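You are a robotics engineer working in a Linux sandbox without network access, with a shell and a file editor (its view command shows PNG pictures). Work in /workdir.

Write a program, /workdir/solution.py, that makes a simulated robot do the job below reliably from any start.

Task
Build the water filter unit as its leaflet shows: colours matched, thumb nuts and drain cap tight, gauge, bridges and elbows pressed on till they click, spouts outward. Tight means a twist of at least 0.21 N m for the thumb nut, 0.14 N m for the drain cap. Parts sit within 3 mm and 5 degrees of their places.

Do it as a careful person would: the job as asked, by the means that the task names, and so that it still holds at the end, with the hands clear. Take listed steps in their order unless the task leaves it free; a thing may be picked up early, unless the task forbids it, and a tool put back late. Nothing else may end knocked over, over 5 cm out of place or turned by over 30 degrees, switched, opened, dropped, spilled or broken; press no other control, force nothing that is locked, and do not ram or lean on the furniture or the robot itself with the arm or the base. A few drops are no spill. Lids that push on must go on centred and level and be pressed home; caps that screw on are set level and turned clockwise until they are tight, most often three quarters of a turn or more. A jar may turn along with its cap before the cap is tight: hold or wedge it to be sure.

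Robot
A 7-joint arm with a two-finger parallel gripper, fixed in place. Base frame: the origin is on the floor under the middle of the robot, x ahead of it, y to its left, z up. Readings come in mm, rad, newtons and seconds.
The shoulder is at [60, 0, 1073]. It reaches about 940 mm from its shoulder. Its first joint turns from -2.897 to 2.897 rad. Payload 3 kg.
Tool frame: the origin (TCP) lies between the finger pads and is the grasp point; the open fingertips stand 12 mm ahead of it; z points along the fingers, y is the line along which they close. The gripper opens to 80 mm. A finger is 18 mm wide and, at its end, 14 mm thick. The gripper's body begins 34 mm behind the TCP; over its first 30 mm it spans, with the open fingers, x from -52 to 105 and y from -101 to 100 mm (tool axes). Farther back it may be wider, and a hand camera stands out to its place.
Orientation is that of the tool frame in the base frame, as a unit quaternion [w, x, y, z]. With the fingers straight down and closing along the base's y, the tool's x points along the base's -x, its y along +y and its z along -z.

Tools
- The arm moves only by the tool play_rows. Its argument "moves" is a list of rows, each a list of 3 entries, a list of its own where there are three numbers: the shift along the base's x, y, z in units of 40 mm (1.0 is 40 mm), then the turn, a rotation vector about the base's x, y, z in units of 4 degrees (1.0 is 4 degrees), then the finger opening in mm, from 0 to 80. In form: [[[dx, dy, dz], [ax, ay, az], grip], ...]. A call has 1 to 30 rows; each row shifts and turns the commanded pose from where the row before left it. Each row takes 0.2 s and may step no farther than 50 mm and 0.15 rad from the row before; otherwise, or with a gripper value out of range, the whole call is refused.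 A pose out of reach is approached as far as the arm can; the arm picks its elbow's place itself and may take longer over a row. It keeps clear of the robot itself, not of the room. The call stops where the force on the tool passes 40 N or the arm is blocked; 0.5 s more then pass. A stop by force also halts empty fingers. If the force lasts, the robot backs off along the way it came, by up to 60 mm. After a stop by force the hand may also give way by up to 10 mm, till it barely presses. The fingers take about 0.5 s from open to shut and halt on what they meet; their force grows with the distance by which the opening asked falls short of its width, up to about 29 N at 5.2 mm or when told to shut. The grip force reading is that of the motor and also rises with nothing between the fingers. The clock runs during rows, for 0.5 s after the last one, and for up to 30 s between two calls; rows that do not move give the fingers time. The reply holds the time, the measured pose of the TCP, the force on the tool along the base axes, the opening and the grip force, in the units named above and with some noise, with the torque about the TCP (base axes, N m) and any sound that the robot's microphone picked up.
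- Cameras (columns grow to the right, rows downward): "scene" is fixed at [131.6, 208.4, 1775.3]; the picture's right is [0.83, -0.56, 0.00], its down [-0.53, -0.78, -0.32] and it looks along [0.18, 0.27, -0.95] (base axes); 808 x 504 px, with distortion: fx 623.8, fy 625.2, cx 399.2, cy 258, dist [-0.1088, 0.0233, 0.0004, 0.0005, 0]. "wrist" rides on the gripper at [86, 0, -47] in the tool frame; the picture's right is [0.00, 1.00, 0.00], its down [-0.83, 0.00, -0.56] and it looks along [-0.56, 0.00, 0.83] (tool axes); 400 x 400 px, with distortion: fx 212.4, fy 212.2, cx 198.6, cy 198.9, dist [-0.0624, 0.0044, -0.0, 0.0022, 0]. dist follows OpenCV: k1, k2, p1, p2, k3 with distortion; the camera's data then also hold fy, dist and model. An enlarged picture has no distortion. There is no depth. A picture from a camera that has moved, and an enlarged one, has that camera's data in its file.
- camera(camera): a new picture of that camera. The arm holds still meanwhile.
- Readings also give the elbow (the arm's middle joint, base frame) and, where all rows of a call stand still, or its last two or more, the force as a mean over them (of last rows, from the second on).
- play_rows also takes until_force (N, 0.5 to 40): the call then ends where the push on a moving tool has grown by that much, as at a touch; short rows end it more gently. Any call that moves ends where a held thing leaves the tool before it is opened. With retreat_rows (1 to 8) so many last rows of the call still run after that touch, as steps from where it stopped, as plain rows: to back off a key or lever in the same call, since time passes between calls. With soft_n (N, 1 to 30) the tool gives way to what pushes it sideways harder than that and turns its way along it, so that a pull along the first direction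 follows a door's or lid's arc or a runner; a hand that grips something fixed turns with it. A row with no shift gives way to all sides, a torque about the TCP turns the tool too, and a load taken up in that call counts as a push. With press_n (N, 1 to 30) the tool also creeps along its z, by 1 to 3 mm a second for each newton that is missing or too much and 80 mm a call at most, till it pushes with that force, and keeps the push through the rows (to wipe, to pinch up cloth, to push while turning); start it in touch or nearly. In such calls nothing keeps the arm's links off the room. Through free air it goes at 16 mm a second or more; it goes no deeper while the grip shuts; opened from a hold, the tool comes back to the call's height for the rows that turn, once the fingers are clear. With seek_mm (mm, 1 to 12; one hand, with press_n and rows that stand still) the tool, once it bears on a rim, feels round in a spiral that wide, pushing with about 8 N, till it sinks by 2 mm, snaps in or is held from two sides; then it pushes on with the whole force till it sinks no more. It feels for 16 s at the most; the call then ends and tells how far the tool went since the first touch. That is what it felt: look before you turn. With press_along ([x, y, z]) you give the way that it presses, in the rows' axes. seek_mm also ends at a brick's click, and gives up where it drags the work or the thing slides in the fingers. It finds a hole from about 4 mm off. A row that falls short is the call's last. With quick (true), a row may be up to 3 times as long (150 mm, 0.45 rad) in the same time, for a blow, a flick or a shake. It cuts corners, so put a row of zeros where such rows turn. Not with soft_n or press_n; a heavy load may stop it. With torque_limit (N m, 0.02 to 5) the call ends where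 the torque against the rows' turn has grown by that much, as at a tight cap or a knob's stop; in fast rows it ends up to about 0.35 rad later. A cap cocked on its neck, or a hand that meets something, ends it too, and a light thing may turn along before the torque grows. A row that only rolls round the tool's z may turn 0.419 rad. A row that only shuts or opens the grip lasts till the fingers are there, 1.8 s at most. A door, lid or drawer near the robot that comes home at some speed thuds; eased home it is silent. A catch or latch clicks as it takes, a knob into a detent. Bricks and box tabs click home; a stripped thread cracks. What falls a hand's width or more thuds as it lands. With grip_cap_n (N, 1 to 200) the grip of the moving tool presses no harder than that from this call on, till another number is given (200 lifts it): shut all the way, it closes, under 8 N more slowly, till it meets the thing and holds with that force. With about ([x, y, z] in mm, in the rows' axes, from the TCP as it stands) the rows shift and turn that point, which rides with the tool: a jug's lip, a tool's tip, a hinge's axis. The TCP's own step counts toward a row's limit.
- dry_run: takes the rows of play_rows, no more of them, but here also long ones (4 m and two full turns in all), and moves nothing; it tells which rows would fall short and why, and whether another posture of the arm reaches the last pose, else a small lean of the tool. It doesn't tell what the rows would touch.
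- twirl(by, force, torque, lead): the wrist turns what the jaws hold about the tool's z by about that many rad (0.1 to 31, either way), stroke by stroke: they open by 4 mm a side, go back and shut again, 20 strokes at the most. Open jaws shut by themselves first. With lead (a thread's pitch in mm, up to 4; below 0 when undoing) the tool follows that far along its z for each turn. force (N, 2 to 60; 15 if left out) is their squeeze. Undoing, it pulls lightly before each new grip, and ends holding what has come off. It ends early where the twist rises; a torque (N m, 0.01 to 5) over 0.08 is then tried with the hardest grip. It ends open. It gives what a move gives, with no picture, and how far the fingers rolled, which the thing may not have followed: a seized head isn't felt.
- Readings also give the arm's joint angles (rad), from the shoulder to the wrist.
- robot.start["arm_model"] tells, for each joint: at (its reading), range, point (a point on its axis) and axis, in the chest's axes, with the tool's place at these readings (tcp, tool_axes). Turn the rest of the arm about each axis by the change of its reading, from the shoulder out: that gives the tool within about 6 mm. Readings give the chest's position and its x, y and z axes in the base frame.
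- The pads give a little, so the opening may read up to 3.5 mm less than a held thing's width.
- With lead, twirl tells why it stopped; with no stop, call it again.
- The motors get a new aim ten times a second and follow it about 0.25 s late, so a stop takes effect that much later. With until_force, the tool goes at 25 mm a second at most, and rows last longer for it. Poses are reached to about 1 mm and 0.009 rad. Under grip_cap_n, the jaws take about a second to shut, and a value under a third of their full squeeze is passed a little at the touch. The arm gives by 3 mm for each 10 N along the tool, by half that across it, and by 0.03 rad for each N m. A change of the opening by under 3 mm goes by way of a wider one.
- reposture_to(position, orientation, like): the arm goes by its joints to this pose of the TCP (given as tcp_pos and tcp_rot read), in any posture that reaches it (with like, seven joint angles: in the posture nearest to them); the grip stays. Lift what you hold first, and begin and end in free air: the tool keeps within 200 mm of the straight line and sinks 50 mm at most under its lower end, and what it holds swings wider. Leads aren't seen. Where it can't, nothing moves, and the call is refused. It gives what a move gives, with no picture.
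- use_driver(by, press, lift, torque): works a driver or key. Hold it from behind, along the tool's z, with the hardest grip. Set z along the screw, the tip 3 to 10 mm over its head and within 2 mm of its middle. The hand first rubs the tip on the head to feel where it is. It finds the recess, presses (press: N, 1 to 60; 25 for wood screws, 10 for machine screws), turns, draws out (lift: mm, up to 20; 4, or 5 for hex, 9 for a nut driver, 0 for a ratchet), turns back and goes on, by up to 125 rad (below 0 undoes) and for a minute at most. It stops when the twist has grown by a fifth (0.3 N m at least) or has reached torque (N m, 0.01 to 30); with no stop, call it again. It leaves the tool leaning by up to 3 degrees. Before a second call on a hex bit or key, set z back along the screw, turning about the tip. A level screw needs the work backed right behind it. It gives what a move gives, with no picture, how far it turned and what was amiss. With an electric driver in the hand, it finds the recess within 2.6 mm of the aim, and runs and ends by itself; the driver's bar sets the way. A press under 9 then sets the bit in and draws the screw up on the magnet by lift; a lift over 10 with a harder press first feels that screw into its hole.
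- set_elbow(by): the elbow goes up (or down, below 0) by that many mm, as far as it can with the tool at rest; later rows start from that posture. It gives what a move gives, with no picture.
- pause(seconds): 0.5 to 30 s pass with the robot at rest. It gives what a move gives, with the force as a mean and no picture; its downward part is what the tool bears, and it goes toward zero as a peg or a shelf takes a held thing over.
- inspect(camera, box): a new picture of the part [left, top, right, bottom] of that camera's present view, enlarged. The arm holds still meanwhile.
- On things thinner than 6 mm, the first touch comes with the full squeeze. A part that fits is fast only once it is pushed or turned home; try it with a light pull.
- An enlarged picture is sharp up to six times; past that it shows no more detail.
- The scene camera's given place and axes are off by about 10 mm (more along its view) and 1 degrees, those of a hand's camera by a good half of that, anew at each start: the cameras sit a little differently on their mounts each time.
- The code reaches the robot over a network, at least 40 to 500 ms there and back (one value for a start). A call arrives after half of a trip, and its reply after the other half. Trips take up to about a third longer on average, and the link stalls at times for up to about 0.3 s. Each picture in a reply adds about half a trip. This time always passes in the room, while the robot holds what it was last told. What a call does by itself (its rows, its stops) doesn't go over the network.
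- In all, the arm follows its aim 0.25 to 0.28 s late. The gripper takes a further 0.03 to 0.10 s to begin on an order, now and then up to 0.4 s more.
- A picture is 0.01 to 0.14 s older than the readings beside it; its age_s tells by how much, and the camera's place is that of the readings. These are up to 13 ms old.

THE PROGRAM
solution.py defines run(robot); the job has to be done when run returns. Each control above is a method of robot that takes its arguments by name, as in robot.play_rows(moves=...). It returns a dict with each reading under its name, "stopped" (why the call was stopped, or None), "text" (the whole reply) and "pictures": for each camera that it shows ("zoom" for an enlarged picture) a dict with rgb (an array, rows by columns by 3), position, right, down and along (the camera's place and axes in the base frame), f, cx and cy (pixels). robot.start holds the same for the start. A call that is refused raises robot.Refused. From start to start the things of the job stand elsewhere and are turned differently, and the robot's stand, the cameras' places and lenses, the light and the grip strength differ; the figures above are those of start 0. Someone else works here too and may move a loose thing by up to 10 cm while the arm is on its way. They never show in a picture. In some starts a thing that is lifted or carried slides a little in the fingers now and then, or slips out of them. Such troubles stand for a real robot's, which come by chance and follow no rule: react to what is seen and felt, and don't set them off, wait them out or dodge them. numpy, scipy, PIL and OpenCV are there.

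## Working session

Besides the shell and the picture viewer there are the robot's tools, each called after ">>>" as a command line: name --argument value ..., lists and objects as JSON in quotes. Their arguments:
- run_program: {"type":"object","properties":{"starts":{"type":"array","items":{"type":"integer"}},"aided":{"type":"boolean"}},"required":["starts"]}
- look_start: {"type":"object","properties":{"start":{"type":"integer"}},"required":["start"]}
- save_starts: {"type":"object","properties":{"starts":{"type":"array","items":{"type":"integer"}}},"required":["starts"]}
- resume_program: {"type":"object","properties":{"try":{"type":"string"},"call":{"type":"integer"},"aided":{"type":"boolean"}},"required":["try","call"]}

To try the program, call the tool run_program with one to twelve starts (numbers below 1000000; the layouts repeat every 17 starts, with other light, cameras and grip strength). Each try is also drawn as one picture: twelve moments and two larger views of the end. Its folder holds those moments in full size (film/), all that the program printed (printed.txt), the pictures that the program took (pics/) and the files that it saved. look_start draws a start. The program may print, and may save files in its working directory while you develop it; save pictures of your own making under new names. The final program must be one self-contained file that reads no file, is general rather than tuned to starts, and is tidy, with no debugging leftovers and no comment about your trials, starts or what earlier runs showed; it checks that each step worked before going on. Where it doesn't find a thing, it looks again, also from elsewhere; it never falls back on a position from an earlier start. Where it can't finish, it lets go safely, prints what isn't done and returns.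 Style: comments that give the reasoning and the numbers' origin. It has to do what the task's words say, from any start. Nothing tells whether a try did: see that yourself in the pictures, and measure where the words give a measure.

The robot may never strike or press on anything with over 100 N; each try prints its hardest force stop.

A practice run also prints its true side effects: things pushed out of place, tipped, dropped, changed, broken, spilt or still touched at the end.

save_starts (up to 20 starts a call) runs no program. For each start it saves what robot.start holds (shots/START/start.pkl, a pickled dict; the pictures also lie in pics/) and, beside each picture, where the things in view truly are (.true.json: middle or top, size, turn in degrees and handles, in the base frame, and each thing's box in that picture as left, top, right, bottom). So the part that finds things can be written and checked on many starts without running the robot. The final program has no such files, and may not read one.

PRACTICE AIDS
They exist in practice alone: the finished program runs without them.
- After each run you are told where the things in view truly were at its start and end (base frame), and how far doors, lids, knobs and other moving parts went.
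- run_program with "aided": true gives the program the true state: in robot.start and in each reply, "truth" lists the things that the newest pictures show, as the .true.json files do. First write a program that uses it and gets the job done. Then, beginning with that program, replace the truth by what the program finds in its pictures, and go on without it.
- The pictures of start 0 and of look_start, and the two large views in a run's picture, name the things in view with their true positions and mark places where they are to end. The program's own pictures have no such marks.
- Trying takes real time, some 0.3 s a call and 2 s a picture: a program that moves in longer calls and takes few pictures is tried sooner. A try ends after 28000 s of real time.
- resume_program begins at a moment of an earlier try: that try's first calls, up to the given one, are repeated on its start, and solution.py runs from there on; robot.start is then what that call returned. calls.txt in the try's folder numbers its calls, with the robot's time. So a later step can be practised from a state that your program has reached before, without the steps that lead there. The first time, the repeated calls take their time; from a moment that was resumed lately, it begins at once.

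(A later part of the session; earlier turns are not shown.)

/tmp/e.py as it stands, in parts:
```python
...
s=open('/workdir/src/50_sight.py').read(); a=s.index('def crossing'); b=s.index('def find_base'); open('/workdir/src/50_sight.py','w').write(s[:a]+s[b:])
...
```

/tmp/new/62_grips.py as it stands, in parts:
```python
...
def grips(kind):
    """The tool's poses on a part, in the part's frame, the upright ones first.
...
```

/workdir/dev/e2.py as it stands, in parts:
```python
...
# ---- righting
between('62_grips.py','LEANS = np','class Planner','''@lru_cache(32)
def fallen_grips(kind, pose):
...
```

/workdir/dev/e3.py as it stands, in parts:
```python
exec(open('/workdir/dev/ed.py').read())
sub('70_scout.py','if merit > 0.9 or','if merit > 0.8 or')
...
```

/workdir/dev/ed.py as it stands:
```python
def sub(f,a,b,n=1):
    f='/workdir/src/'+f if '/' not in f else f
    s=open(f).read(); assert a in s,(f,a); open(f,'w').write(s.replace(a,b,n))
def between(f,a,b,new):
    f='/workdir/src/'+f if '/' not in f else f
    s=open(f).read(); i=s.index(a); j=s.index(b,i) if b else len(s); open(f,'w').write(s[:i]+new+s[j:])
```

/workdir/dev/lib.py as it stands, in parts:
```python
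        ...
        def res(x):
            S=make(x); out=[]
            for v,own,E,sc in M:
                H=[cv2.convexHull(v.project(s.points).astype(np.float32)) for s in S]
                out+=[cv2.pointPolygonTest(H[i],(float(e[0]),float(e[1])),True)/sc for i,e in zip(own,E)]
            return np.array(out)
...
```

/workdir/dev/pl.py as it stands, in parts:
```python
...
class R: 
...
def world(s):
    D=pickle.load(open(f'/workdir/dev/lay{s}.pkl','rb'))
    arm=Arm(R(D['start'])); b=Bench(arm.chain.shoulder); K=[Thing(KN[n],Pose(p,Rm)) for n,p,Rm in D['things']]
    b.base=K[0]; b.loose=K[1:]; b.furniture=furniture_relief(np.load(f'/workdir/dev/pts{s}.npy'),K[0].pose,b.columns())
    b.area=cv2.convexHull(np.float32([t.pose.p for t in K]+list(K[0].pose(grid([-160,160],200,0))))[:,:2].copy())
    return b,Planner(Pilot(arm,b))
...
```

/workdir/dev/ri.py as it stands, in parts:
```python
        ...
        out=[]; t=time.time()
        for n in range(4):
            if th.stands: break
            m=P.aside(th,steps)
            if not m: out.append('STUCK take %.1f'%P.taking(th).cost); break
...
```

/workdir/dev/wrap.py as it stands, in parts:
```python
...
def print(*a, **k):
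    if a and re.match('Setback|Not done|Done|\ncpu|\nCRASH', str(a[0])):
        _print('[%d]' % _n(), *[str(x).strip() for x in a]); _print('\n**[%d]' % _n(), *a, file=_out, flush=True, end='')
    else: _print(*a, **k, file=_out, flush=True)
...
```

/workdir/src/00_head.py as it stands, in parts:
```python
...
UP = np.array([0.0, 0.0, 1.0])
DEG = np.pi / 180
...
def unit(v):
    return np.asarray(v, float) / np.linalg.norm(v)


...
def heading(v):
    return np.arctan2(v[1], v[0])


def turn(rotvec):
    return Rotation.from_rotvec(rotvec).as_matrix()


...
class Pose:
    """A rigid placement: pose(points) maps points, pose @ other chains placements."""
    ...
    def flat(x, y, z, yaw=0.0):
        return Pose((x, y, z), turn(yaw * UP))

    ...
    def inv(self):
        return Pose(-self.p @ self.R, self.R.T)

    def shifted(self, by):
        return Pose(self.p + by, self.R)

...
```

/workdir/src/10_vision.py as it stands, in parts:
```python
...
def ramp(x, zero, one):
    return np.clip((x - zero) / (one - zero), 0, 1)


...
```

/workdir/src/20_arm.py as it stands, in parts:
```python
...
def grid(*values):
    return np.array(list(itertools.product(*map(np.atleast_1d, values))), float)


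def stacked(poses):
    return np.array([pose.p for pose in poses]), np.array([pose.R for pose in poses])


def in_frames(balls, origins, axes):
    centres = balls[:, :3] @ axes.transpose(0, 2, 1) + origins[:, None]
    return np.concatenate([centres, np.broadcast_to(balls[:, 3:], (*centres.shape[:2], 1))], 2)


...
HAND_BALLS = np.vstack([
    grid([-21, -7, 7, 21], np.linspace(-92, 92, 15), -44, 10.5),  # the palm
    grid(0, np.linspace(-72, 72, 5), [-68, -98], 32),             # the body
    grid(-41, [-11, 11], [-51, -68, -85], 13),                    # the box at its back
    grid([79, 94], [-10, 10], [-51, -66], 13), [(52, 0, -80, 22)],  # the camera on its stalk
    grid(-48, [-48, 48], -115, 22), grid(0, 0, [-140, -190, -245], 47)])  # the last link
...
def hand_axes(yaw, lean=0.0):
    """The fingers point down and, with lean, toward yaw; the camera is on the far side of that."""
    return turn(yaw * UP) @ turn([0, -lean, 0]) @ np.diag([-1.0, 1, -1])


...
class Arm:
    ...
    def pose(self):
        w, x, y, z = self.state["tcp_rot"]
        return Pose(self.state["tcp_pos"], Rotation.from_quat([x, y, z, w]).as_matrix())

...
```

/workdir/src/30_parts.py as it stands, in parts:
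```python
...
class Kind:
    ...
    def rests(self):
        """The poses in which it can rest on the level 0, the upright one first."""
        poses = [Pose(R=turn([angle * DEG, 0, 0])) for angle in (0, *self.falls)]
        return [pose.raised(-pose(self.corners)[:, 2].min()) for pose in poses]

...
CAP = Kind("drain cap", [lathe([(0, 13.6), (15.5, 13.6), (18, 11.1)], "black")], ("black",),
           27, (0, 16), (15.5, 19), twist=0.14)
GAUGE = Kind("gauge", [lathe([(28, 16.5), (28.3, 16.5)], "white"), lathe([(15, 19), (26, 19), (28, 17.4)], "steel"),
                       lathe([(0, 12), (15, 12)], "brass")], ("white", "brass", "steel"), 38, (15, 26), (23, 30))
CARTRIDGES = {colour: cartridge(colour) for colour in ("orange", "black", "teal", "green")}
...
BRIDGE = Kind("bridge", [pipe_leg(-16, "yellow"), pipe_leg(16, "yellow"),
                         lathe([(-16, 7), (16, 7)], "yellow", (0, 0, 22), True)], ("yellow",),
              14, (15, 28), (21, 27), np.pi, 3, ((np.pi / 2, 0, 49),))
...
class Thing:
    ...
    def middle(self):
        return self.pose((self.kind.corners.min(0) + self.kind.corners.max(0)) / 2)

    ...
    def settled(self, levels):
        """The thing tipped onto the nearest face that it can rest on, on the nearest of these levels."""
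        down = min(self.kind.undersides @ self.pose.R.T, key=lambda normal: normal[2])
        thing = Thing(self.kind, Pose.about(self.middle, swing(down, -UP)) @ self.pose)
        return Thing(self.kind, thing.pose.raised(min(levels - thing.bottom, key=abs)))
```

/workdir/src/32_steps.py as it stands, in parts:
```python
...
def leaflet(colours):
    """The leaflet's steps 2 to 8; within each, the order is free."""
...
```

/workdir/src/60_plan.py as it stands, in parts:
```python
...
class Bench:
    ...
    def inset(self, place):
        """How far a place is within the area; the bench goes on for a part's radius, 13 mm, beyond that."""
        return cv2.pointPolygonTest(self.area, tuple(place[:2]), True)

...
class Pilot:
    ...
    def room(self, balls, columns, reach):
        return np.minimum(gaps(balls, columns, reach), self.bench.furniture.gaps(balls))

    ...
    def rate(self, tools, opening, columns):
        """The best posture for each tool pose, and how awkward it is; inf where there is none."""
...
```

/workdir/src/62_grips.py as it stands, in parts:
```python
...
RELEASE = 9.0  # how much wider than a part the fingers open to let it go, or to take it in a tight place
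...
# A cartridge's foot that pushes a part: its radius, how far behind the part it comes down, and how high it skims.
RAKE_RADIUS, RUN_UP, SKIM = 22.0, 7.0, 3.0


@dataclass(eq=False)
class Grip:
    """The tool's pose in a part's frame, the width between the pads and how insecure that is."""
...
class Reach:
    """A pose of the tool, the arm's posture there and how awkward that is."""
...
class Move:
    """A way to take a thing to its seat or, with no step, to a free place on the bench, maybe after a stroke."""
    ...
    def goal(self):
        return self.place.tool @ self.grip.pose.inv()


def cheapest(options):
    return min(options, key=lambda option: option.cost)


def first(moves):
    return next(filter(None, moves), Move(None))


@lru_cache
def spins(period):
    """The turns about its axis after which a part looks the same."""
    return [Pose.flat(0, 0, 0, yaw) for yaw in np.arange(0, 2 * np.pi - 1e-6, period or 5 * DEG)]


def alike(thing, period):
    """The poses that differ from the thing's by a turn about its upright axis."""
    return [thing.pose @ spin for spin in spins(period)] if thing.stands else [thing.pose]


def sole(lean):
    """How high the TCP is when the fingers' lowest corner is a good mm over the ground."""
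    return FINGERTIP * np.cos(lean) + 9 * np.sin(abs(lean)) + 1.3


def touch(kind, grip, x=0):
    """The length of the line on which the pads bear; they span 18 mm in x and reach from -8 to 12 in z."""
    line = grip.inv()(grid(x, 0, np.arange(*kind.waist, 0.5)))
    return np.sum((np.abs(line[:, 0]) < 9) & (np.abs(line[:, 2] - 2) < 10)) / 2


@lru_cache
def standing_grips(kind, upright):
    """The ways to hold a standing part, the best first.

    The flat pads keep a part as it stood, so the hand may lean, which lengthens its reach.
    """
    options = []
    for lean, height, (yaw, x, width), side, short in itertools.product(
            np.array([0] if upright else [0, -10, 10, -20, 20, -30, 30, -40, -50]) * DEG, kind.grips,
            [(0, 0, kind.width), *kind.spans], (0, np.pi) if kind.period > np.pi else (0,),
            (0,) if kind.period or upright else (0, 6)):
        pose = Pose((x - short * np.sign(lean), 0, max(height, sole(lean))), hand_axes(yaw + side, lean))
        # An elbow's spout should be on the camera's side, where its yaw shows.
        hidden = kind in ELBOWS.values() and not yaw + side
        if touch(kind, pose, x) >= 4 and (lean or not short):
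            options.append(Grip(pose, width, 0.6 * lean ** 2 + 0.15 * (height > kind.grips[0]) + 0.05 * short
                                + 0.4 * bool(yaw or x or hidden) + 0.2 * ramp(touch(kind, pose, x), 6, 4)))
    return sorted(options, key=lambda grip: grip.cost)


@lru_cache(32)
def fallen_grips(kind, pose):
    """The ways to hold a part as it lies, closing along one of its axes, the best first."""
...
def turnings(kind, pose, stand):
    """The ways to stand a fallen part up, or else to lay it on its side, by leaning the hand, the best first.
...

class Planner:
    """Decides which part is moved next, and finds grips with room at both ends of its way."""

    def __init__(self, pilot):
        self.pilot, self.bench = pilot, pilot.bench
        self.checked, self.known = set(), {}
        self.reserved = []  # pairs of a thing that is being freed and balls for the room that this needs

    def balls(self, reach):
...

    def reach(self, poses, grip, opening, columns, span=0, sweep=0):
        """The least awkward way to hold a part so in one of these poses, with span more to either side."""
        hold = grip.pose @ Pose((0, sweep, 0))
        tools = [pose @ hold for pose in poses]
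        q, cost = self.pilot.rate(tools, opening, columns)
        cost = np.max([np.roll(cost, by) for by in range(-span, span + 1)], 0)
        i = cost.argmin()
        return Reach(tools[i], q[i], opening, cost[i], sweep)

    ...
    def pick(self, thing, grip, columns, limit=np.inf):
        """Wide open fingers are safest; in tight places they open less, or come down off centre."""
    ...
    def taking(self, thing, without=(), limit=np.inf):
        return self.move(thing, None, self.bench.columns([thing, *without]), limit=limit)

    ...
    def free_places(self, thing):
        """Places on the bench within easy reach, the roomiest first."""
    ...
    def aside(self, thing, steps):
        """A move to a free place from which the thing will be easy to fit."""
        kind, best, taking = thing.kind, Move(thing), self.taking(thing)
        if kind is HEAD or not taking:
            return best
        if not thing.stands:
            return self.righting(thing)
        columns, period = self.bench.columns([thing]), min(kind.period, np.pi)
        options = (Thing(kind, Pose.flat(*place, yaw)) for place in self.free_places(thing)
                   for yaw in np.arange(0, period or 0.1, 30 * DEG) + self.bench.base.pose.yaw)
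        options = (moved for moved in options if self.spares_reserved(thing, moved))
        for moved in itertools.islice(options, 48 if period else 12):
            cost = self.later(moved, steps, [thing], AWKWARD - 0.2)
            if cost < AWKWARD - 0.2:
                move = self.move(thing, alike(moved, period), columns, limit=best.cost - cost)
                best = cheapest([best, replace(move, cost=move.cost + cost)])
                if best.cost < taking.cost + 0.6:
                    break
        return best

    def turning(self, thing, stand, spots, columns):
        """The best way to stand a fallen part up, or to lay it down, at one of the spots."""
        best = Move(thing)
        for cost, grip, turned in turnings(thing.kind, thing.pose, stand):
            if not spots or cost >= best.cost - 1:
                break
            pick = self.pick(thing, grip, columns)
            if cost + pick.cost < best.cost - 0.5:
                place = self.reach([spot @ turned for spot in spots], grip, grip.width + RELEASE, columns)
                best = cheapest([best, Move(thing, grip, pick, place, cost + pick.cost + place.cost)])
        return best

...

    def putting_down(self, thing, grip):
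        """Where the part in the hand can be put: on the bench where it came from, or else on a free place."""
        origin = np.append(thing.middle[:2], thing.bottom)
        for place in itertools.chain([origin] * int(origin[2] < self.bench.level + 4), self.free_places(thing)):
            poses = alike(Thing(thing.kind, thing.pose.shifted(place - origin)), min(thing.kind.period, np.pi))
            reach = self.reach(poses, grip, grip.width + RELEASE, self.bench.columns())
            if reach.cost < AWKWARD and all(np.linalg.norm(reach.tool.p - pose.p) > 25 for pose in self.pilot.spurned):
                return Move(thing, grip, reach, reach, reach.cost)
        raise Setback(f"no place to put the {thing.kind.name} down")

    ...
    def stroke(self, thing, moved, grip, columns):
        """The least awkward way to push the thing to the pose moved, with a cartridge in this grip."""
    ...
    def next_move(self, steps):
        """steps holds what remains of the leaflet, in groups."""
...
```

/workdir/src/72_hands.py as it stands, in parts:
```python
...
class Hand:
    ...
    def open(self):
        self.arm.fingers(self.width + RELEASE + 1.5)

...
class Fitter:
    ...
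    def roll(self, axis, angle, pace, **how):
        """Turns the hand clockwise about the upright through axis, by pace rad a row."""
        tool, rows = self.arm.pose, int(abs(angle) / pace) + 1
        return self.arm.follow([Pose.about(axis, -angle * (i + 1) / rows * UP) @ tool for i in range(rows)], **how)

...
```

```bash
cd /workdir; ls runs | tail -50 | tr '\n' ' '; echo; for r in runs/02[3-9]*; do if [ -f $r/dev.txt ]; then grep -A4 -E 'left the|slipped out' $r/dev.txt | grep -E 'left the|exam.*TRUE' | sed -E 's/ pin.*!!/ !!/' | cut -c1-170 | sed "s|^|${r:5} |"; fi; done | head -70
```

```text
017_start0 017_start1 017_start2 017_start3 017_start4 017_start5 018_start10 018_start11 018_start12 018_start13 018_start14 018_start15 018_start16 018_start6 018_start7 018_start8 018_start9 019_start3 020_start3 021_start3 022_start3 023_start1 023_start13 023_start14 023_start3 024_start0 024_start2 024_start4 024_start5 024_start6 024_start7 024_start8 024_start9 025_start9 026_start2 026_start6 026_start7 026_start8 027_start8 028_start5 028_start8 029_start10 029_start11 029_start12 029_start16 029_start19 029_start22 029_start24 029_start26 029_start6 
024_start2 #169 thumb nut(215,144)>(255,-0) c1.0 L20 s0.0 !![188 play_r] stopped in row 7: the held thing left the tool; the commanded pose is now the measured one
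024_start6 #116 teal cartridge(198,119)>(-135,-210) c0.3 L0 s0.0 !![133 play_r] stopped in row 7: the held thing left the tool; the commanded pose is now the measured one
024_start6 #452 green cartridge(-264,117) c0.3 L0 s0.0 !![470 play_r] heard: thud stopped in row 14: the held thing left the tool; the commanded pose is now the measured one
024_start7 **[172] Setback: something was in the way hold(2.1,1.9,0.8)0.35 !![178 play_r] stopped in row 13: the held thing left the tool; the commanded pose is now the measured one
026_start6 #203 blue elbow(187,48)>(-135,-210) c1.5 L20 s0.8 !![221 repost] stopped: the held thing left the tool; the commanded pose is now the measured one the held thing left the
029_start10 #225 orange cartridge(-284,-14)>(-210,150) c0.3 L0 s0.0 !![244 play_r] stopped in row 6: the held thing left the tool; the commanded pose is now the measured one
029_start10   #270 exam orange cartridge(-286,-12,74) t0 -> (-286,-12,74) t0 TRUE(0.3,-0.8,-0.3) t0
029_start10 #377 gauge(232,-80) c0.0 L10 s0.0 !![395 play_r] stopped in row 6: the held thing left the tool; the commanded pose is now the measured one
029_start10   #421 exam gauge(239,-84,14) t0 -> (239,-83,14) t0 TRUE(-0.1,-1.0,-0.1) t0
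029_start10 #757 seal ring(-307,-88) c0.1 L0 s0.0 !![775 repost] heard: thud stopped: the held thing left the tool; the commanded pose is now the measured one the held thing left the
029_start10   #793 exam seal ring(281,435,13) t90 -> TRUE(-350.7,-251.0,-5.4) t0
029_start10   #794 exam seal ring(250,407,39) t90 -> TRUE(-309.2,-253.7,-31.4) t0
029_start10   #806 exam seal ring(-56,237,39) t90 -> TRUE(-170.8,-128.8,120.6) t0
029_start11 #163 bridge(49,122)>(210,-90) c0.6 L0 s0.0 !![179 play_r] stopped in row 8: the held thing left the tool; the commanded pose is now the measured one
029_start11   #204 exam bridge(81,123,15) t0 -> (83,128,9) t87 TRUE(-0.4,-0.3,-1.2) t90
029_start11   #249 exam bridge(-16,136,8) t90 -> (-15,136,9) t89 TRUE(0.2,-0.5,-0.5) t90
029_start11 #713 bridge FALLEN(-62,135)>(-58,165) c3.3 L25 s0.0 !![732 play_r] heard: thud, thud stopped in row 6: the held thing left the tool; the commanded pose is now the measure
029_start11   #758 exam bridge(-65,83,8) t90 -> (-64,83,9) t91 TRUE(-0.0,0.1,-0.6) t90
029_start11   #805 exam bridge(-47,146,15) t180 -> (-46,151,9) t88 TRUE(-0.2,-0.2,-1.1) t90
029_start11 #1008 bridge FALLEN(-107,136)>(-103,165) c4.0 L20 s0.4 !![1026 play_r] stopped in row 1: the held thing left the tool; the commanded pose is now the measured one
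029_start11   #1051 exam bridge(107,-20,164) t90 -> TRUE(-62.9,87.3,-63.3) t0
029_start11   #1061 exam bridge(7,192,8) t90 -> (7,189,19) t89 TRUE(-0.2,-0.5,0.2) t90
029_start22 #162 teal cartridge(265,40)>(-285,90) c0.4 L20 s0.0 !![178 play_r] stopped in row 6: the held thing left the tool; the commanded pose is now the measured one
029_start22   #206 exam teal cartridge(261,47,74) t0 -> (261,47,74) t0 TRUE(0.2,-0.3,-0.6) t0
029_start22 #349 drain cap(257,-187) c0.8 L0 s0.0 !![367 repost] heard: thud stopped: the held thing left the tool; the commanded pose is now the measured one the held thing left the
029_start22   #396 exam drain cap(355,-73,14) t90 -> TRUE(-0.4,-1.2,2.2) t44
029_start22   #406 exam drain cap(101,-18,200) t90 -> TRUE(-102.5,11.6,-99.4) t0
029_start22   #409 exam drain cap(202,175,40) t90 -> TRUE(-108.3,-53.4,-31.8) t0
029_start24 #695 seal ring(51,-196) c0.1 L0 s0.0 !![713 repost] heard: thud stopped: the held thing left the tool; the commanded pose is now the measured one the held thing left the 
029_start24   #739 exam seal ring(-185,99,4) t0 -> (-186,99,4) t0 TRUE(0.1,-0.0,0.2) t0
029_start24 #1391 head(79,-137) c0.3 L0 s0.0 !![1406 play_r] stopped in row 3: the held thing left the tool; the commanded pose is now the measured one
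029_start24   #1434 exam head(80,-136,17) t0 -> (80,-136,17) t0 TRUE(0.1,-0.4,0.1) t0
029_start26 #882 head(8,-109) c0.9 L0 s0.0 SW !![898 play_r] stopped in row 6: the held thing left the tool; the commanded pose is now the measured one
029_start26   #925 exam head(17,-99,17) t0 -> (16,-99,17) t0 TRUE(-0.7,0.1,0.2) t0
029_start6 #576 seal ring(-58,133) c0.8 L20 s0.0 !![594 repost] stopped: the held thing left the tool; the commanded pose is now the measured one the held thing left the tool; the c
029_start6   #619 exam seal ring(-42,156,4) t0 -> (-43,156,4) t0 TRUE(-0.0,-0.0,0.1) t0
```

```bash
cd /workdir; export OMP_NUM_THREADS=1; cat > dev/ri3.py <<'EOF'
exec(open('/workdir/dev/pl.py').read().split("if __name__")[0])
b,P=world(11); steps=leaflet(list(CARTRIDGES)); Bi=b.base.pose.inv()
for kind,k,at in [(CAP,2,(-285,0)),(GAUGE,2,(165,-165)),(BRIDGE,2,(60,-210)),(CARTRIDGES['teal'],1,(-225,60))]:
    old=next(t for t in b.loose if t.kind is kind); b.loose.remove(old)
    th=Thing(kind,kind.rests[k]); th.pose=th.pose.shifted(b.base.pose([*at,0])-th.middle*[1,1,0]); b.loose.append(th)
    columns=b.columns([th])
    spots = [Pose.flat(*place, yaw) for place in itertools.islice(P.free_places(th), 10) for yaw in np.arange(0, 360, 20) * DEG]
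    print(kind.name,len(spots),[Bi(s.p)[:2].round() for s in spots[::18]])
    T=turnings(kind,th.pose,kind.period==0 and k==1); res=[]
    for c,g,p in T[:1500]:
        pk=P.pick(th,g,columns)
        if pk.cost<9:
            pl=P.reach([s@p for s in spots],g,g.width+RELEASE,columns)
            res.append('c%.1f pick%.1f place%.1f %d>%d'%(c,pk.cost,pl.cost,round(180-(th.pose@g.pose).tilt/DEG)*np.sign(-(th.pose@g.pose).R[2,0]),round(180-(p@g.pose).tilt/DEG)*np.sign(-(p@g.pose).R[2,0])))
            if len(res)>8: break
    print(*res,sep='\n')
    b.loose.remove(th); b.loose.append(old)
EOF
python3 dev/ri3.py
```

```text
drain cap 180 [array([  45., -195.]), array([210., -90.]), array([-90., 150.]), array([-30., 150.]), array([   0., -180.]), array([-135.,  150.]), array([-135., -180.]), array([-270.,   60.]), array([ 60., 165.]), array([-255.,  -75.])]

gauge 180 [array([  45., -195.]), array([ 210., -120.]), array([ 195., -165.]), array([-30., 150.]), array([   0., -180.]), array([210., -75.]), array([-135., -180.]), array([-135.,  120.]), array([-75., 120.]), array([-270.,   60.])]
c0.8 pick1.1 place0.7 25>-60
c0.8 pick1.1 place0.7 25>-60
c0.8 pick0.9 place0.7 25>-60
c0.8 pick0.9 place0.7 25>-60
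c0.9 pick1.1 place0.7 25>-55
c0.9 pick1.1 place0.7 25>-55
c0.9 pick0.9 place0.7 25>-55
c0.9 pick0.9 place0.7 25>-55
c1.0 pick1.1 place0.7 25>-65
bridge 180 [array([  45., -195.]), array([210., -90.]), array([ 15., 165.]), array([-30., 150.]), array([   0., -180.]), array([-135., -180.]), array([-135.,  120.]), array([ 30., 120.]), array([-75., 120.]), array([-270.,   60.])]
c1.3 pick0.5 place0.7 25>-60
c1.4 pick0.5 place0.7 25>-55
c1.4 pick0.5 place0.7 25>-55
c1.7 pick0.2 place0.7 20>-60
c1.8 pick0.5 place0.7 25>-50
c1.8 pick0.5 place0.7 25>-50
c2.1 pick0.2 place0.7 20>-55
c2.1 pick0.2 place0.7 20>-55
c2.7 pick0.5 place0.5 25>-45
teal cartridge 180 [array([  45., -195.]), array([-285.,   75.]), array([225., 150.]), array([-270.,  -75.]), array([210., -90.]), array([ 90., 165.]), array([180., 165.]), array([-30., 150.]), array([   0., -180.]), array([-240.,   90.])]
```

```bash
cd /workdir; export OMP_NUM_THREADS=1; cat > dev/e4.py <<'EOF'
exec(open('/workdir/dev/ed.py').read())
f='62_grips.py'
sub(f,'''@lru_cache
def spins(''','''def distinct(items, key):
    """The first of the items for each value of the key."""
    firsts = {}
    for item in items:
        firsts.setdefault(key(item), item)
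    return list(firsts.values())


@lru_cache
def spins(''')
between(f,'@lru_cache(32)\ndef fallen_grips','class Planner','''@lru_cache
def lowest_hand(lean):
    """The tool's lowest pose at that lean over the level 0."""
    R = hand_axes(0, lean)
    return Pose(UP * max(sole(lean), 7 - np.min(HAND_BALLS[:, :3] @ R[2] - HAND_BALLS[:, 3])), R)


@lru_cache(32)
def fallen_grips(kind, pose):
    """The ways to hold a part as it lies, closing along one of its axes, the best first."""
    corners, axis, options = pose(kind.corners), pose.R[:, 2], []
    if kind.period:
        lines = pose.R.T
    elif Thing(kind, pose).period:
        lines = [unit(np.cross(axis, UP)), axis]
    else:
        lines = [turn(yaw * UP)[0] for yaw in np.arange(0, 180, 30) * DEG]
    for line, side, lean, height, short in itertools.product(
            [line for line in lines if abs(line[2]) < 0.8], (-np.pi / 2, np.pi / 2),
            np.array([-50, -45, -40, -30, -15, 0, 10, 20, 25, 30]) * DEG, {kind.grips[0], np.mean(kind.waist)}, (0, 5)):
        R, p = hand_axes(heading(line) + side, lean), pose([0, 0, height])
        across = (corners - p) @ R[:, 1]
        p += R[:, 1] * (across.min() + across.max()) / 2 - short * R[:, 2]
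        p[2] = max(p[2], corners[:, 2].min() + lowest_hand(lean).p[2])
        grip = pose.inv() @ Pose(p, R)
        # The palm begins 34 mm behind the TCP.
        if np.ptp(across) < 55 and touch(kind, grip) >= 4 and grip.inv()(kind.corners)[:, 2].min() > -31:
            cost = 0.2 * lean ** 2 + 0.02 * short + abs(line[2]) + 0.3 * ramp(touch(kind, grip), 12, 4)
            options.append(Grip(grip, np.ptp(across), cost))
    return sorted(options, key=lambda grip: grip.cost)


@lru_cache(32)
def turnings(kind, pose, tilt):
    """The moves that bring a fallen part to rest at that tilt by leaning the hand, the best first.

    They end over the origin, with the part's top toward x. The bench lets the lean change by
    80 degrees or so; the part drops and tips the rest of the way by itself.
    """
    foot, moves = kind.corners[kind.corners[:, 2] < 1, 1].max(), []
    totter = 0.2 if tilt else 0.7 * np.arctan(2 * foot / kind.corners[:, 2].max())
    rests = [rest for rest in kind.rests if abs(rest.tilt - tilt) < 0.1]
    for grip, lean, rest in itertools.product(fallen_grips(kind, pose), np.arange(-65, 51, 5) * DEG, rests):
        turned = lowest_hand(lean) @ grip.pose.inv()
        miss = np.arccos(np.clip(turned.R[2] @ rest.R[2], -1, 1)) if kind.period else abs(turned.tilt - tilt)
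        if miss < (0.6 if tilt else totter):
            thing = Thing(kind, Pose.flat(0, 0, 0, -heading(turned.R[:, 2])) @ turned)
            drop = max(thing.bottom, 0)
            if drop < 20:
                tool = thing.pose.shifted(-np.append(thing.middle[:2], thing.bottom - drop)) @ grip.pose
                moves.append(Move(None, grip, None, Reach(tool), grip.cost + 0.8 * (miss / totter) ** 2 + 0.05 * drop))
    return sorted(moves, key=lambda move: move.cost)


''')
sub(f,'''    def reach(self, poses, grip, opening, columns, span=0, sweep=0):
        """The least awkward way to hold a part so in one of these poses, with span more to either side."""''','''    def reach(self, poses, grip, opening, columns, span=0, sweep=0, extra=0):
        """The least awkward way to hold a part so in one of these poses, with span more to either side.

        extra holds a cost to add for each pose.
        """''')
sub(f,"cost = np.max([np.roll(cost, by)","cost = extra + np.max([np.roll(cost, by)")
between(f,'    def turning(self','    def putting_down','''    def outlook(self, kind, tilt, spots, columns):
        """For each spot, how awkward it would be to take a part that lay there at that tilt, to turn it on."""
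        lying = Thing(kind, Pose(R=turn([0, 0, np.pi / 2]) @ turn([tilt, 0, 0])))
        lying = lying.pose.shifted(-np.append(lying.middle[:2], lying.bottom))
        poses = [spot @ lying for spot in spots]
        moves = distinct(turnings(kind, lying, tilt - np.pi / 2), lambda move: (lying @ move.grip.pose).R[2, 0].round(2))
        costs = np.min([move.cost + self.pilot.rate([pose @ move.grip.pose for pose in poses],
                                                    move.grip.width + 2 * RELEASE, columns)[1] for move in moves], 0)
        costs[self.pilot.room(in_frames(grid(0, 0, kind.waist, 35), *stacked(poses)), columns, 1) < 0] = np.inf
        # It lands a little off, so the yaws next to the chosen one have to be good as well.
        return ndimage.maximum_filter1d(costs.reshape(-1, len(SPOT_YAWS)), 3, mode="wrap").ravel()

    def righting(self, thing):
        """A move that stands a fallen part on a free place, or lays it where the next one gets further."""
        kind, columns = thing.kind, self.bench.columns([thing])
        spots = [Pose.flat(*place, yaw) for place in itertools.islice(self.free_places(thing), 12) for yaw in SPOT_YAWS]
        for tilt in (0, np.pi / 2, np.pi) * bool(spots):
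            moves = [replace(move, thing=thing, pick=pick, cost=move.cost + pick.cost)
                     for move in turnings(kind, thing.pose, tilt) for pick in [self.pick(thing, move.grip, columns)]]
            moves = distinct(sorted(filter(None, moves), key=lambda move: move.cost),
                             lambda move: (move.place.tool.R.round(1) + 0).tobytes())[:12]
            if moves:
                extra = tilt and self.outlook(kind, tilt, spots, columns)
                return cheapest(replace(move, place=place, cost=move.cost + place.cost) for move in moves
                                for place in [self.reach([spot @ move.goal for spot in spots], move.grip,
                                                         move.grip.width + RELEASE, columns, extra=extra)])
        return Move(thing)

''')
sub(f,"RAKE_RADIUS, RUN_UP, SKIM = 22.0, 7.0, 3.0\n","RAKE_RADIUS, RUN_UP, SKIM = 22.0, 7.0, 3.0\nSPOT_YAWS = np.arange(0, 360, 20) * DEG\n")
EOF
python3 dev/e4.py; sed -i 's/m=P.aside(th,steps)/m=P.aside(th,steps) or P.unblocking(th,steps)\n            if m and m.thing is not th: out.append("unblock "+m.thing.kind.name); m.thing.pose=m.goal; continue/; s/for n in range(4)/for n in range(6)/' dev/ri.py; python3 dev/ri.py 3 > dev/a.txt 2>&1 & python3 dev/ri.py 11; wait; cat dev/a.txt
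```

```text
teal cartridge; t90; [-285.   75.]; 5s; unblock green cartridge; unblock black cartridge; c0.4 lean 0>0 let go t90 drop0 -> t90; c0.3 lean 25>65 let go t0 drop0 -> t0
gauge; t90; [ 210. -120.]; 1s; c2.1 lean 30>35 let go t25 drop2 -> t0
gauge; t180; [-135. -180.]; 10s; c3.0 lean 50>30 let go t100 drop0 -> t90; c0.8 lean 25>45 let go t20 drop0 -> t0
drain cap; t90; [-315.  -30.]; 2s; c0.7 lean 40>20 let go t30 drop0 -> t0
drain cap; t180; [-30. 150.]; 9s; c4.6 lean 40>35 let go t105 drop15 -> t90; c1.1 lean 20>40 let go t30 drop0 -> t0
bridge; t90; [-315.  -30.]; 2s; c1.5 lean 45>25 let go t20 drop0 -> t0
bridge; t180; [-270.  -15.]; 5s; c3.7 lean 25>60 let go t95 drop18 -> t90; c1.5 lean 20>55 let go t15 drop0 -> t0
thumb nut; t90; [-135. -180.]; 2s; c2.4 lean 10>50 let go t30 drop3 -> t0
thumb nut; t180; [-30. 150.]; 7s; c5.0 lean 40>35 let go t105 drop14 -> t90; c1.6 lean 10>50 let go t30 drop0 -> t0
seal ring; t90; [-135. -180.]; 6s; c1.5 lean 0>40 let go t50 drop0 -> t90; c1.0 lean 25>40 let go t25 drop-0 -> t0
red elbow; t90; [210. -90.]; 1s; c3.4 lean 10>65 let go t15 drop18 -> t0
red elbow; t90; [-75. 120.]; 8s; c1.6 lean 0>0 let go t90 drop0 -> t90; c1.5 lean 20>55 let go t15 drop1 -> t0
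red elbow; t180; [-270.  -15.]; 4s; c5.6 lean 10>60 let go t110 drop15 -> t90; c1.7 lean 25>45 let go t20 drop-0 -> t0
teal cartridge; t90; [-225.   60.]; 4s; unblock green cartridge; STUCK take 0.4
gauge; t90; [ -60. -195.]; 4s; c2.7 lean 30>35 let go t25 drop2 -> t0
gauge; t180; [-195.  -60.]; 22s; unblock green cartridge; unblock black cartridge; c3.1 lean 30>55 let go t95 drop4 -> t90; c0.8 lean 20>45 let go t25 drop0 -> t0
drain cap; t90; [-285.    0.]; 1s; c1.4 lean 10>50 let go t30 drop0 -> t0
drain cap; t180; [-285.    0.]; 13s; c2.7 lean 20>65 let go t95 drop19 -> t90; c0.7 lean 40>20 let go t30 drop0 -> t0
bridge; t90; [  60. -210.]; 1s; c2.8 lean 10>65 let go t15 drop11 -> t0
bridge; t180; [-270. -150.]; 4s; c3.6 lean 20>60 let go t100 drop19 -> t90; c1.6 lean 20>55 let go t15 drop0 -> t0
thumb nut; t90; [-225. -165.]; 3s; c1.0 lean 40>20 let go t30 drop0 -> t0
thumb nut; t180; [-240. -105.]; 14s; c3.0 lean 20>65 let go t95 drop19 -> t90; c1.0 lean 40>20 let go t30 drop0 -> t0
seal ring; t90; [-180. -120.]; 2s; c1.1 lean 10>40 let go t40 drop1 -> t0
red elbow; t90; [-225.   90.]; 3s; STUCK take inf
red elbow; t90; [-195.  -60.]; 1s; c2.8 lean 10>65 let go t15 drop18 -> t0
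red elbow; t180; [-285.    0.]; 4s; c3.6 lean 30>55 let go t95 drop12 -> t90; c1.8 lean 20>55 let go t15 drop1 -> t0
```

```bash
cd /workdir; export OMP_NUM_THREADS=1; cat > dev/ri3.py <<'EOF'
exec(open('/workdir/dev/pl.py').read().split("if __name__")[0])
for s in (11,4,7,12):
  b,P=world(s); steps=leaflet(list(CARTRIDGES)); Bi=b.base.pose.inv()
  kind=CARTRIDGES['teal']; old=next(t for t in b.loose if t.kind is kind); b.loose.remove(old); columns=b.columns()
  spots = [Pose.flat(*place, yaw) for place in itertools.islice(P.free_places(old), 12) for yaw in SPOT_YAWS]
  print(len(spots),[tuple(Bi(s.p)[:2].round()) for s in spots[::18]])
  print('outlook',P.outlook(kind,np.pi/2,spots,columns).reshape(-1,18).min(1))
  for m in distinct(turnings(kind,kind.rests[1],0),lambda m:(m.place.tool.R.round(1)+0).tobytes()):
    q,c=P.pilot.rate([s@m.place.tool for s in spots],53,columns)
    print('%.1f %.0f>%.0f t%.0f'%(m.cost,np.arcsin((kind.rests[1]@m.grip.pose).R[2,0])/DEG,np.arcsin(m.place.tool.R[2,0])/DEG,m.goal.tilt/DEG),c.reshape(-1,18).min(1))
EOF
python3 dev/ri3.py
```

```text
216 [(np.float64(45.0), np.float64(-195.0)), (np.float64(-285.0), np.float64(75.0)), (np.float64(225.0), np.float64(150.0)), (np.float64(-270.0), np.float64(-75.0)), (np.float64(210.0), np.float64(-90.0)), (np.float64(90.0), np.float64(165.0)), (np.float64(180.0), np.float64(165.0)), (np.float64(-30.0), np.float64(150.0)), (np.float64(0.0), np.float64(-180.0)), (np.float64(-240.0), np.float64(90.0)), (np.float64(-135.0), np.float64(-180.0)), (np.float64(210.0), np.float64(105.0))]
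outlook [inf inf inf inf inf inf inf inf inf inf inf inf]
0.0 -25>65 t0 [0.    inf 0.03 0.   0.   0.18 0.04 0.16 0.    inf 0.   0.01]
0.1 -30>60 t0 [0.    inf 0.03 0.   0.   0.33 0.05 0.05 0.    inf 0.   0.01]
0.1 40>-50 t0 [0.01  inf 0.   0.   0.    inf 0.   0.   0.01  inf 0.   0.  ]
0.1 45>-45 t0 [0.01  inf 0.   0.   0.    inf 0.   0.   0.    inf 0.   0.  ]
0.2 50>-40 t0 [0.   0.92 0.   0.   0.    inf 0.   0.   0.    inf 0.   0.  ]
0.2 -20>65 t5 [0.    inf 0.02 0.   0.   0.47 0.04 0.03 0.    inf 0.   0.01]
0.2 -25>60 t5 [0.    inf 0.02 0.   0.   0.36 0.04 0.   0.    inf 0.   0.01]
0.2 -30>65 t5 [0.    inf 0.02 0.   0.   0.76 0.04 0.34 0.    inf 0.   0.01]
0.2 -30>55 t5 [0.    inf 0.02 0.   0.   0.39 0.04 0.   0.    inf 0.   0.  ]
0.2 40>-45 t5 [0.01  inf 0.   0.   0.    inf 0.   0.   0.    inf 0.   0.  ]
0.3 45>-40 t5 [0.   0.65 0.   0.   0.    inf 0.   0.   0.    inf 0.   0.  ]
0.3 45>-50 t5 [0.01  inf 0.   0.   0.    inf 0.   0.   0.01  inf 0.   0.  ]
0.3 50>-45 t5 [0.01  inf 0.   0.   0.    inf 0.   0.   0.    inf 0.   0.  ]
0.7 30>-50 t10 [0.01  inf 0.   0.   0.    inf 0.   0.   0.01  inf 0.   0.  ]
0.8 50>-30 t10 [0.   0.08 0.   0.   0.    inf 0.06 0.   0.   0.45 0.   0.  ]
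216 [(np.float64(-300.0), np.float64(-75.0)), (np.float64(-255.0), np.float64(-120.0)), (np.float64(-255.0), np.float64(-165.0)), (np.float64(-285.0), np.float64(45.0)), (np.float64(-15.0), np.float64(165.0)), (np.float64(-270.0), np.float64(-30.0)), (np.float64(-195.0), np.float64(150.0)), (np.float64(-255.0), np.float64(90.0)), (np.float64(240.0), np.float64(-60.0)), (np.float64(-135.0), np.float64(150.0)), (np.float64(-195.0), np.float64(-105.0)), (np.float64(30.0), np.float64(-210.0))]
outlook [ inf  inf 0.95  inf  inf  inf  inf  inf  inf  inf  inf  inf]
0.0 -25>65 t0 [0.   0.   0.   0.03 0.72 0.52 0.   0.22 0.01 0.31 0.01 0.  ]
0.1 -30>60 t0 [0.   0.   0.   0.   0.33 0.   0.   0.05 0.   0.05 0.01 0.  ]
0.1 40>-50 t0 [0.   0.   0.   0.06  inf 0.05 0.23 0.23 0.   0.   0.   0.01]
0.1 45>-45 t0 [0.   0.   0.   0.    inf 0.05 0.17 0.35 0.   0.   0.   0.  ]
0.2 50>-40 t0 [0.   0.   0.   0.   0.08 0.05 0.07 0.15 0.   0.   0.   0.  ]
0.2 -20>65 t5 [0.   0.   0.   0.    inf 0.36 0.   0.14 0.01 0.12 0.01 0.  ]
0.2 -25>60 t5 [0.   0.   0.   0.   0.74 0.   0.   0.   0.   0.06 0.02 0.  ]
0.2 -30>65 t5 [0.   0.   0.   0.    inf 0.43 0.02 0.15 0.01 0.2  0.01 0.  ]
0.2 -30>55 t5 [0.   0.   0.   0.   0.2  0.   0.   0.   0.   0.04 0.02 0.  ]
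0.2 40>-45 t5 [0.   0.   0.   0.   0.37 0.05 0.14 0.14 0.   0.   0.   0.  ]
0.3 45>-40 t5 [0.   0.   0.   0.   0.07 0.02 0.02 0.13 0.   0.   0.   0.  ]
0.3 45>-50 t5 [0.   0.   0.   0.17  inf 0.05 0.18 0.26 0.   0.   0.   0.01]
0.3 50>-45 t5 [0.   0.   0.   0.02  inf 0.05 0.12 0.14 0.   0.   0.   0.  ]
0.7 30>-50 t10 [0.   0.   0.   0.    inf 0.05 0.19 0.21 0.   0.   0.   0.01]
0.8 50>-30 t10 [0.   0.   0.   0.   0.15 0.   0.   0.   0.   0.   0.   0.  ]
216 [(np.float64(-285.0), np.float64(-15.0)), (np.float64(-270.0), np.float64(30.0)), (np.float64(-255.0), np.float64(75.0)), (np.float64(-195.0), np.float64(-90.0)), (np.float64(-315.0), np.float64(-105.0)), (np.float64(255.0), np.float64(60.0)), (np.float64(-240.0), np.float64(-30.0)), (np.float64(30.0), np.float64(135.0)), (np.float64(195.0), np.float64(-75.0)), (np.float64(-210.0), np.float64(105.0)), (np.float64(-180.0), np.float64(-135.0)), (np.float64(-90.0), np.float64(135.0))]
outlook [inf inf inf inf inf inf inf inf inf inf inf inf]
0.0 -25>65 t0 [0.   0.   0.22 0.   0.   0.27 0.    inf 0.    inf 0.    inf]
0.1 -30>60 t0 [0.   0.   0.09 0.   0.    inf 0.   1.16 0.    inf 0.    inf]
0.1 40>-50 t0 [0.08  inf  inf 0.01 0.   0.29 0.21 0.03 0.    inf 0.    inf]
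0.1 45>-45 t0 [0.    inf  inf 0.01 0.   0.16 0.61 0.   0.    inf 0.    inf]
0.2 50>-40 t0 [0.   0.85 1.59 0.07 0.   0.45 0.43 0.   0.    inf 0.    inf]
0.2 -20>65 t5 [0.   0.   0.14 0.   0.    inf 0.    inf 0.    inf 0.    inf]
0.2 -25>60 t5 [0.   0.   0.02 0.   0.    inf 0.    inf 0.    inf 0.    inf]
0.2 -30>65 t5 [0.   0.   0.15 0.   0.   0.08 0.    inf 0.    inf 0.    inf]
0.2 -30>55 t5 [0.   0.   0.   0.   0.    inf 0.   1.18 0.    inf 0.    inf]
0.2 40>-45 t5 [0.   0.95 1.94 0.   0.   0.54 0.35 0.   0.    inf 0.    inf]
0.3 45>-40 t5 [0.   0.46 0.87 0.07 0.   0.58 0.57 0.   0.    inf 0.    inf]
0.3 45>-50 t5 [0.14  inf  inf 0.01 0.   0.08 0.24 0.01 0.    inf 0.    inf]
0.3 50>-45 t5 [0.01  inf  inf 0.   0.   0.07 0.11 0.   0.    inf 0.    inf]
0.7 30>-50 t10 [0.    inf  inf 0.01 0.   0.56 0.4  0.01 0.    inf 0.    inf]
0.8 50>-30 t10 [0.   0.08 0.25 0.04 0.   0.13 0.08 0.   0.   0.39 0.    inf]
216 [(np.float64(0.0), np.float64(-210.0)), (np.float64(-270.0), np.float64(-75.0)), (np.float64(-285.0), np.float64(-30.0)), (np.float64(-285.0), np.float64(15.0)), (np.float64(-225.0), np.float64(-105.0)), (np.float64(135.0), np.float64(-180.0)), (np.float64(255.0), np.float64(-45.0)), (np.float64(-255.0), np.float64(60.0)), (np.float64(210.0), np.float64(-75.0)), (np.float64(-135.0), np.float64(-195.0)), (np.float64(240.0), np.float64(0.0)), (np.float64(30.0), np.float64(-165.0))]
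outlook [inf inf inf inf inf inf inf inf inf inf inf inf]
0.0 -25>65 t0 [0.   0.   0.   0.25 0.   0.   0.04 0.   0.   0.   0.05 0.  ]
0.1 -30>60 t0 [0.   0.   0.02 0.   0.01 0.   0.04 0.   0.   0.   0.05 0.  ]
0.1 40>-50 t0 [0.   0.   0.05 0.39 0.   0.   0.    inf 0.   0.   0.   0.  ]
0.1 45>-45 t0 [0.   0.01 0.01 0.12 0.   0.   0.    inf 0.   0.   0.   0.  ]
0.2 50>-40 t0 [0.   0.   0.   0.24 0.   0.   0.   1.28 0.   0.   0.   0.  ]
0.2 -20>65 t5 [0.   0.   0.02 0.12 0.02 0.   0.04 0.   0.02 0.   0.06 0.  ]
0.2 -25>60 t5 [0.   0.   0.   0.   0.02 0.   0.03 0.   0.01 0.   0.05 0.  ]
0.2 -30>65 t5 [0.   0.   0.   0.11 0.   0.   0.04 0.   0.02 0.   0.06 0.  ]
0.2 -30>55 t5 [0.   0.   0.   0.   0.02 0.   0.03 0.   0.01 0.   0.04 0.  ]
0.2 40>-45 t5 [0.   0.01 0.   0.23 0.   0.   0.    inf 0.   0.   0.   0.  ]
0.3 45>-40 t5 [0.   0.   0.   0.2  0.   0.   0.   1.38 0.   0.   0.   0.  ]
0.3 45>-50 t5 [0.   0.   0.15 0.33 0.   0.   0.    inf 0.   0.   0.   0.  ]
0.3 50>-45 t5 [0.   0.   0.05 0.31 0.   0.   0.    inf 0.   0.   0.   0.  ]
0.7 30>-50 t10 [0.   0.01 0.   0.26 0.   0.   0.    inf 0.   0.   0.   0.  ]
0.8 50>-30 t10 [0.   0.   0.   0.03 0.   0.   0.   0.06 0.   0.   0.   0.  ]
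```

```bash
cd /workdir; export OMP_NUM_THREADS=1; cat > dev/ri3.py <<'EOF'
exec(open('/workdir/dev/pl.py').read().split("if __name__")[0])
for s in (11,12):
  b,P=world(s); steps=leaflet(list(CARTRIDGES)); Bi=b.base.pose.inv()
  kind=CARTRIDGES['teal']; old=next(t for t in b.loose if t.kind is kind); b.loose.remove(old); columns=b.columns()
  spots = [Pose.flat(*place, yaw) for place in itertools.islice(P.free_places(old), 6) for yaw in SPOT_YAWS]
  lying = Thing(kind, Pose(R=turn([0, 0, np.pi / 2]) @ turn([np.pi/2, 0, 0])))
  lying = lying.pose.shifted(-np.append(lying.middle[:2], lying.bottom))
  poses = [spot @ lying for spot in spots]
  moves = distinct(turnings(kind, lying, 0), lambda move: (lying @ move.grip.pose).R[2, 0].round(2))
  print([round(np.arcsin((lying @ move.grip.pose).R[2, 0])/DEG) for move in moves])
  costs = np.min([move.cost + P.pilot.rate([pose @ move.grip.pose for pose in poses],move.grip.width + 2 * RELEASE, columns)[1] for move in moves], 0)
  print(costs.reshape(-1,18).round(1))
  print(P.pilot.room(in_frames(grid(0, 0, kind.waist, 35), *stacked(poses)), columns, 99).reshape(-1,18).round())
EOF
python3 dev/ri3.py
```

```text
[-25, -30, 40, 45, 50, -20, 30]
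[[inf inf inf inf inf inf inf inf 1.2 1.2 0.1 0.1 inf 0.4 0.5 0.6 0.8 inf]
 [inf inf inf inf inf inf inf inf inf inf inf inf inf inf inf inf inf inf]
 [inf inf inf inf inf inf inf inf inf inf inf inf inf inf 0.8 0.3 1.  inf]
 [inf inf inf inf inf inf inf inf inf 0.1 inf inf inf inf 1.1 inf inf inf]
 [inf inf inf inf inf inf inf inf inf inf inf inf inf inf inf 1.5 0.7 inf]
 [inf inf inf inf inf inf inf inf inf inf inf inf inf inf inf inf inf inf]]
[[-11. -21. -27. -26. -18.  -6. -14. -28. -24. -26. -35. -35. -35. -35. -20. -12. -16. -12.]
 [-18. -28. -22. -11. -21. -20.  -4.  -6.  -8. -25. -49. -33. -15. -31. -27. -25. -28. -10.]
 [-15. -13. -24. -27. -15.  -4.  12.  -1.  -6.  -0. -10. -35. -35. -26. -16.   5. -16. -29.]
 [-18.  -6.   4. -14. -27. -28. -25. -11. -21. -20. -16. -12. -20. -42. -44. -37. -20. -20.]
 [-27. -28. -41. -30. -14. -27. -19. -30. -26. -16. -26. -37. -28. -27. -39. -26. -35. -35.]
 [-28. -30. -32. -31. -52. -34. -10. -12. -28. -34. -36. -35. -35. -39. -31. -14.  -7. -29.]]
[-25, -30, 40, 45, 50, -20, 30]
[[inf inf inf inf inf 1.6 1.6 1.3 0.1 0.1 1.2 0.9 0.2 0.1 inf 0.4 0.5 0.8]
 [inf 0.9 0.7 inf 0.7 inf 0.6 0.6 inf inf inf inf inf inf inf inf 1.5 inf]
 [inf inf inf inf inf inf inf inf inf inf inf inf inf inf inf inf inf inf]
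 [inf inf inf inf inf inf inf inf inf inf inf inf inf inf inf inf inf inf]
 [inf inf 0.3 0.6 0.1 0.3 inf inf inf inf inf inf inf inf inf inf inf inf]
 [inf inf inf inf inf inf inf 1.7 inf inf inf inf inf 0.3 0.7 inf inf 1.3]]
[[  1.  -1.  -6.  -5.  -4. -14. -14. -36. -28. -13. -21. -29. -28. -18. -21. -20. -13.  -7.]
 [-16. -27. -44. -25.   0.   2.  -8.  -1. -20. -21. -15. -21. -14.   2.  20.  14.  -1. -14.]
 [  4.  18.   3.   5.  24.   2. -18. -21. -14.   8.  21.   2.   2.  16.  -0. -14. -18. -11.]
 [ 16.  -2. -18. -22.  -9. -21. -18.   3.   6.  -5.  -1. -26. -35. -10. -11. -11.   5.  22.]
 [-54. -33. -13. -18. -12. -31. -35. -33. -23. -32. -25. -21.  -9. -10. -23. -31. -33. -28.]
 [-30. -17. -26. -25. -33. -35. -39. -39. -35. -36. -28. -35. -35. -35. -21. -26. -22. -35.]]
```

```bash
cd /workdir; export OMP_NUM_THREADS=1; cat > dev/e5.py <<'EOF'
exec(open('/workdir/dev/ed.py').read())
f='62_grips.py'
between(f,"        costs[self.pilot.room(in_frames(grid(0, 0, kind.waist, 35)","    def righting",'''        costs[self.pilot.room(in_frames(np.insert(kind.corners, 3, 0, 1), *stacked(poses)), columns, 9) < 8] = np.inf
        # It lands a little off, so the yaws next to the chosen one count as well.
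        worst = ndimage.maximum_filter1d(costs.reshape(-1, len(SPOT_YAWS)), 3, mode="wrap").ravel()
        return (costs + np.minimum(worst, 3)) / 2

''')
sub(f,'''        kind, best, taking = thing.kind, Move(thing), self.taking(thing)
''','''        kind, best, taking = thing.kind, Move(thing), self.taking(thing)
''')
EOF
python3 dev/e5.py; cat > dev/pd.py <<'EOF'
# offline planner with random drops
exec(open('/workdir/dev/pl.py').read().split("if __name__")[0])
seed=int(sys.argv[1])
for s in map(int,sys.argv[2:]):
    b,P=world(s); out=[]; t=time.time(); steps=leaflet(list(CARTRIDGES)); Bi=b.base.pose.inv(); rng=np.random.default_rng(s+100*seed); drops=0
    for n in range(70):
        if not steps: break
        m=P.next_move(steps)
        if not m:
            out.append('**STUCK '+str([(t.kind.name,Bi(t.middle).round(),round(t.pose.tilt/DEG),round(P.taking(t).cost,1)) for t in b.loose if t.kind in [x.kind for x in steps[0]]]))
            pickle.dump(([(t.kind.name,t.pose.p,t.pose.R) for t in b.loose],[(t.kind.name,t.pose.p,t.pose.R) for t in b.fitted],[[x.kind.name for x in g] for g in steps]),open(f'/workdir/dev/stuck{s}_{seed}.pkl','wb')); break
        th=m.thing; at='%s(%d,%d)'%(th.kind.name.split()[-1][:4],*Bi(th.middle)[:2])
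        if m.stroke: m.stroke.thing.pose=m.stroke.moved
        b.loose.remove(th)
        if th.stands and th.kind.falls and rng.random()<.2 and drops<3:
            rest=th.kind.rests[1+(rng.random()<.25)*(len(th.kind.rests)-2)]
            for _ in range(500):
                new=Thing(th.kind,Pose.flat(0,0,0,rng.uniform(0,6.28))@rest); new.pose=new.pose.shifted(th.pose.p+[*rng.normal(0,30,2),0]-new.middle*[1,1,0])
                if P.pilot.room(np.insert(np.vstack([new.corners,new.middle]),3,0,1)[None],b.columns(),9)[0]>1 and b.inset(new.middle)>-15: break
            else: new=th
            b.loose.append(new); drops+=1; P.checked.clear(); out.append('DROP %s(%d,%d)t%.0f'%(at[:4],*Bi(new.middle)[:2],new.pose.tilt/DEG)); continue
        if m.step:
            steps[0].remove(m.step); b.fitted.append(Thing(th.kind,b.base.pose@m.step.seat)); steps=[g for g in steps if g]; out.append('.')
        else:
            new=Thing(th.kind,m.goal)
            if not th.stands:
                new=new.settled(np.array([b.level])) if new.pose.tilt>60*DEG else Thing(th.kind,Pose.flat(*new.middle[:2],b.level,new.pose.yaw))
                out.append('%s c%.1f t%.0f'%(at,m.cost,new.pose.tilt/DEG))
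            else: out.append('a')
            b.loose.append(new)
    print(s,'%.0fs'%(time.time()-t),*out,flush=True)
EOF
(timeout 1500 python3 dev/pd.py 0 0 1 2 3 4 5 6 7 8 > dev/a.txt 2>&1 &) ; timeout 1500 python3 dev/pd.py 0 9 10 11 12 13 14 15 16 > dev/b.txt 2>&1; cat dev/a.txt dev/b.txt
```

```text
Still running in the background as job /tmp/bash_jobs.1000/a38af6e06a1c (pid 9619).
```

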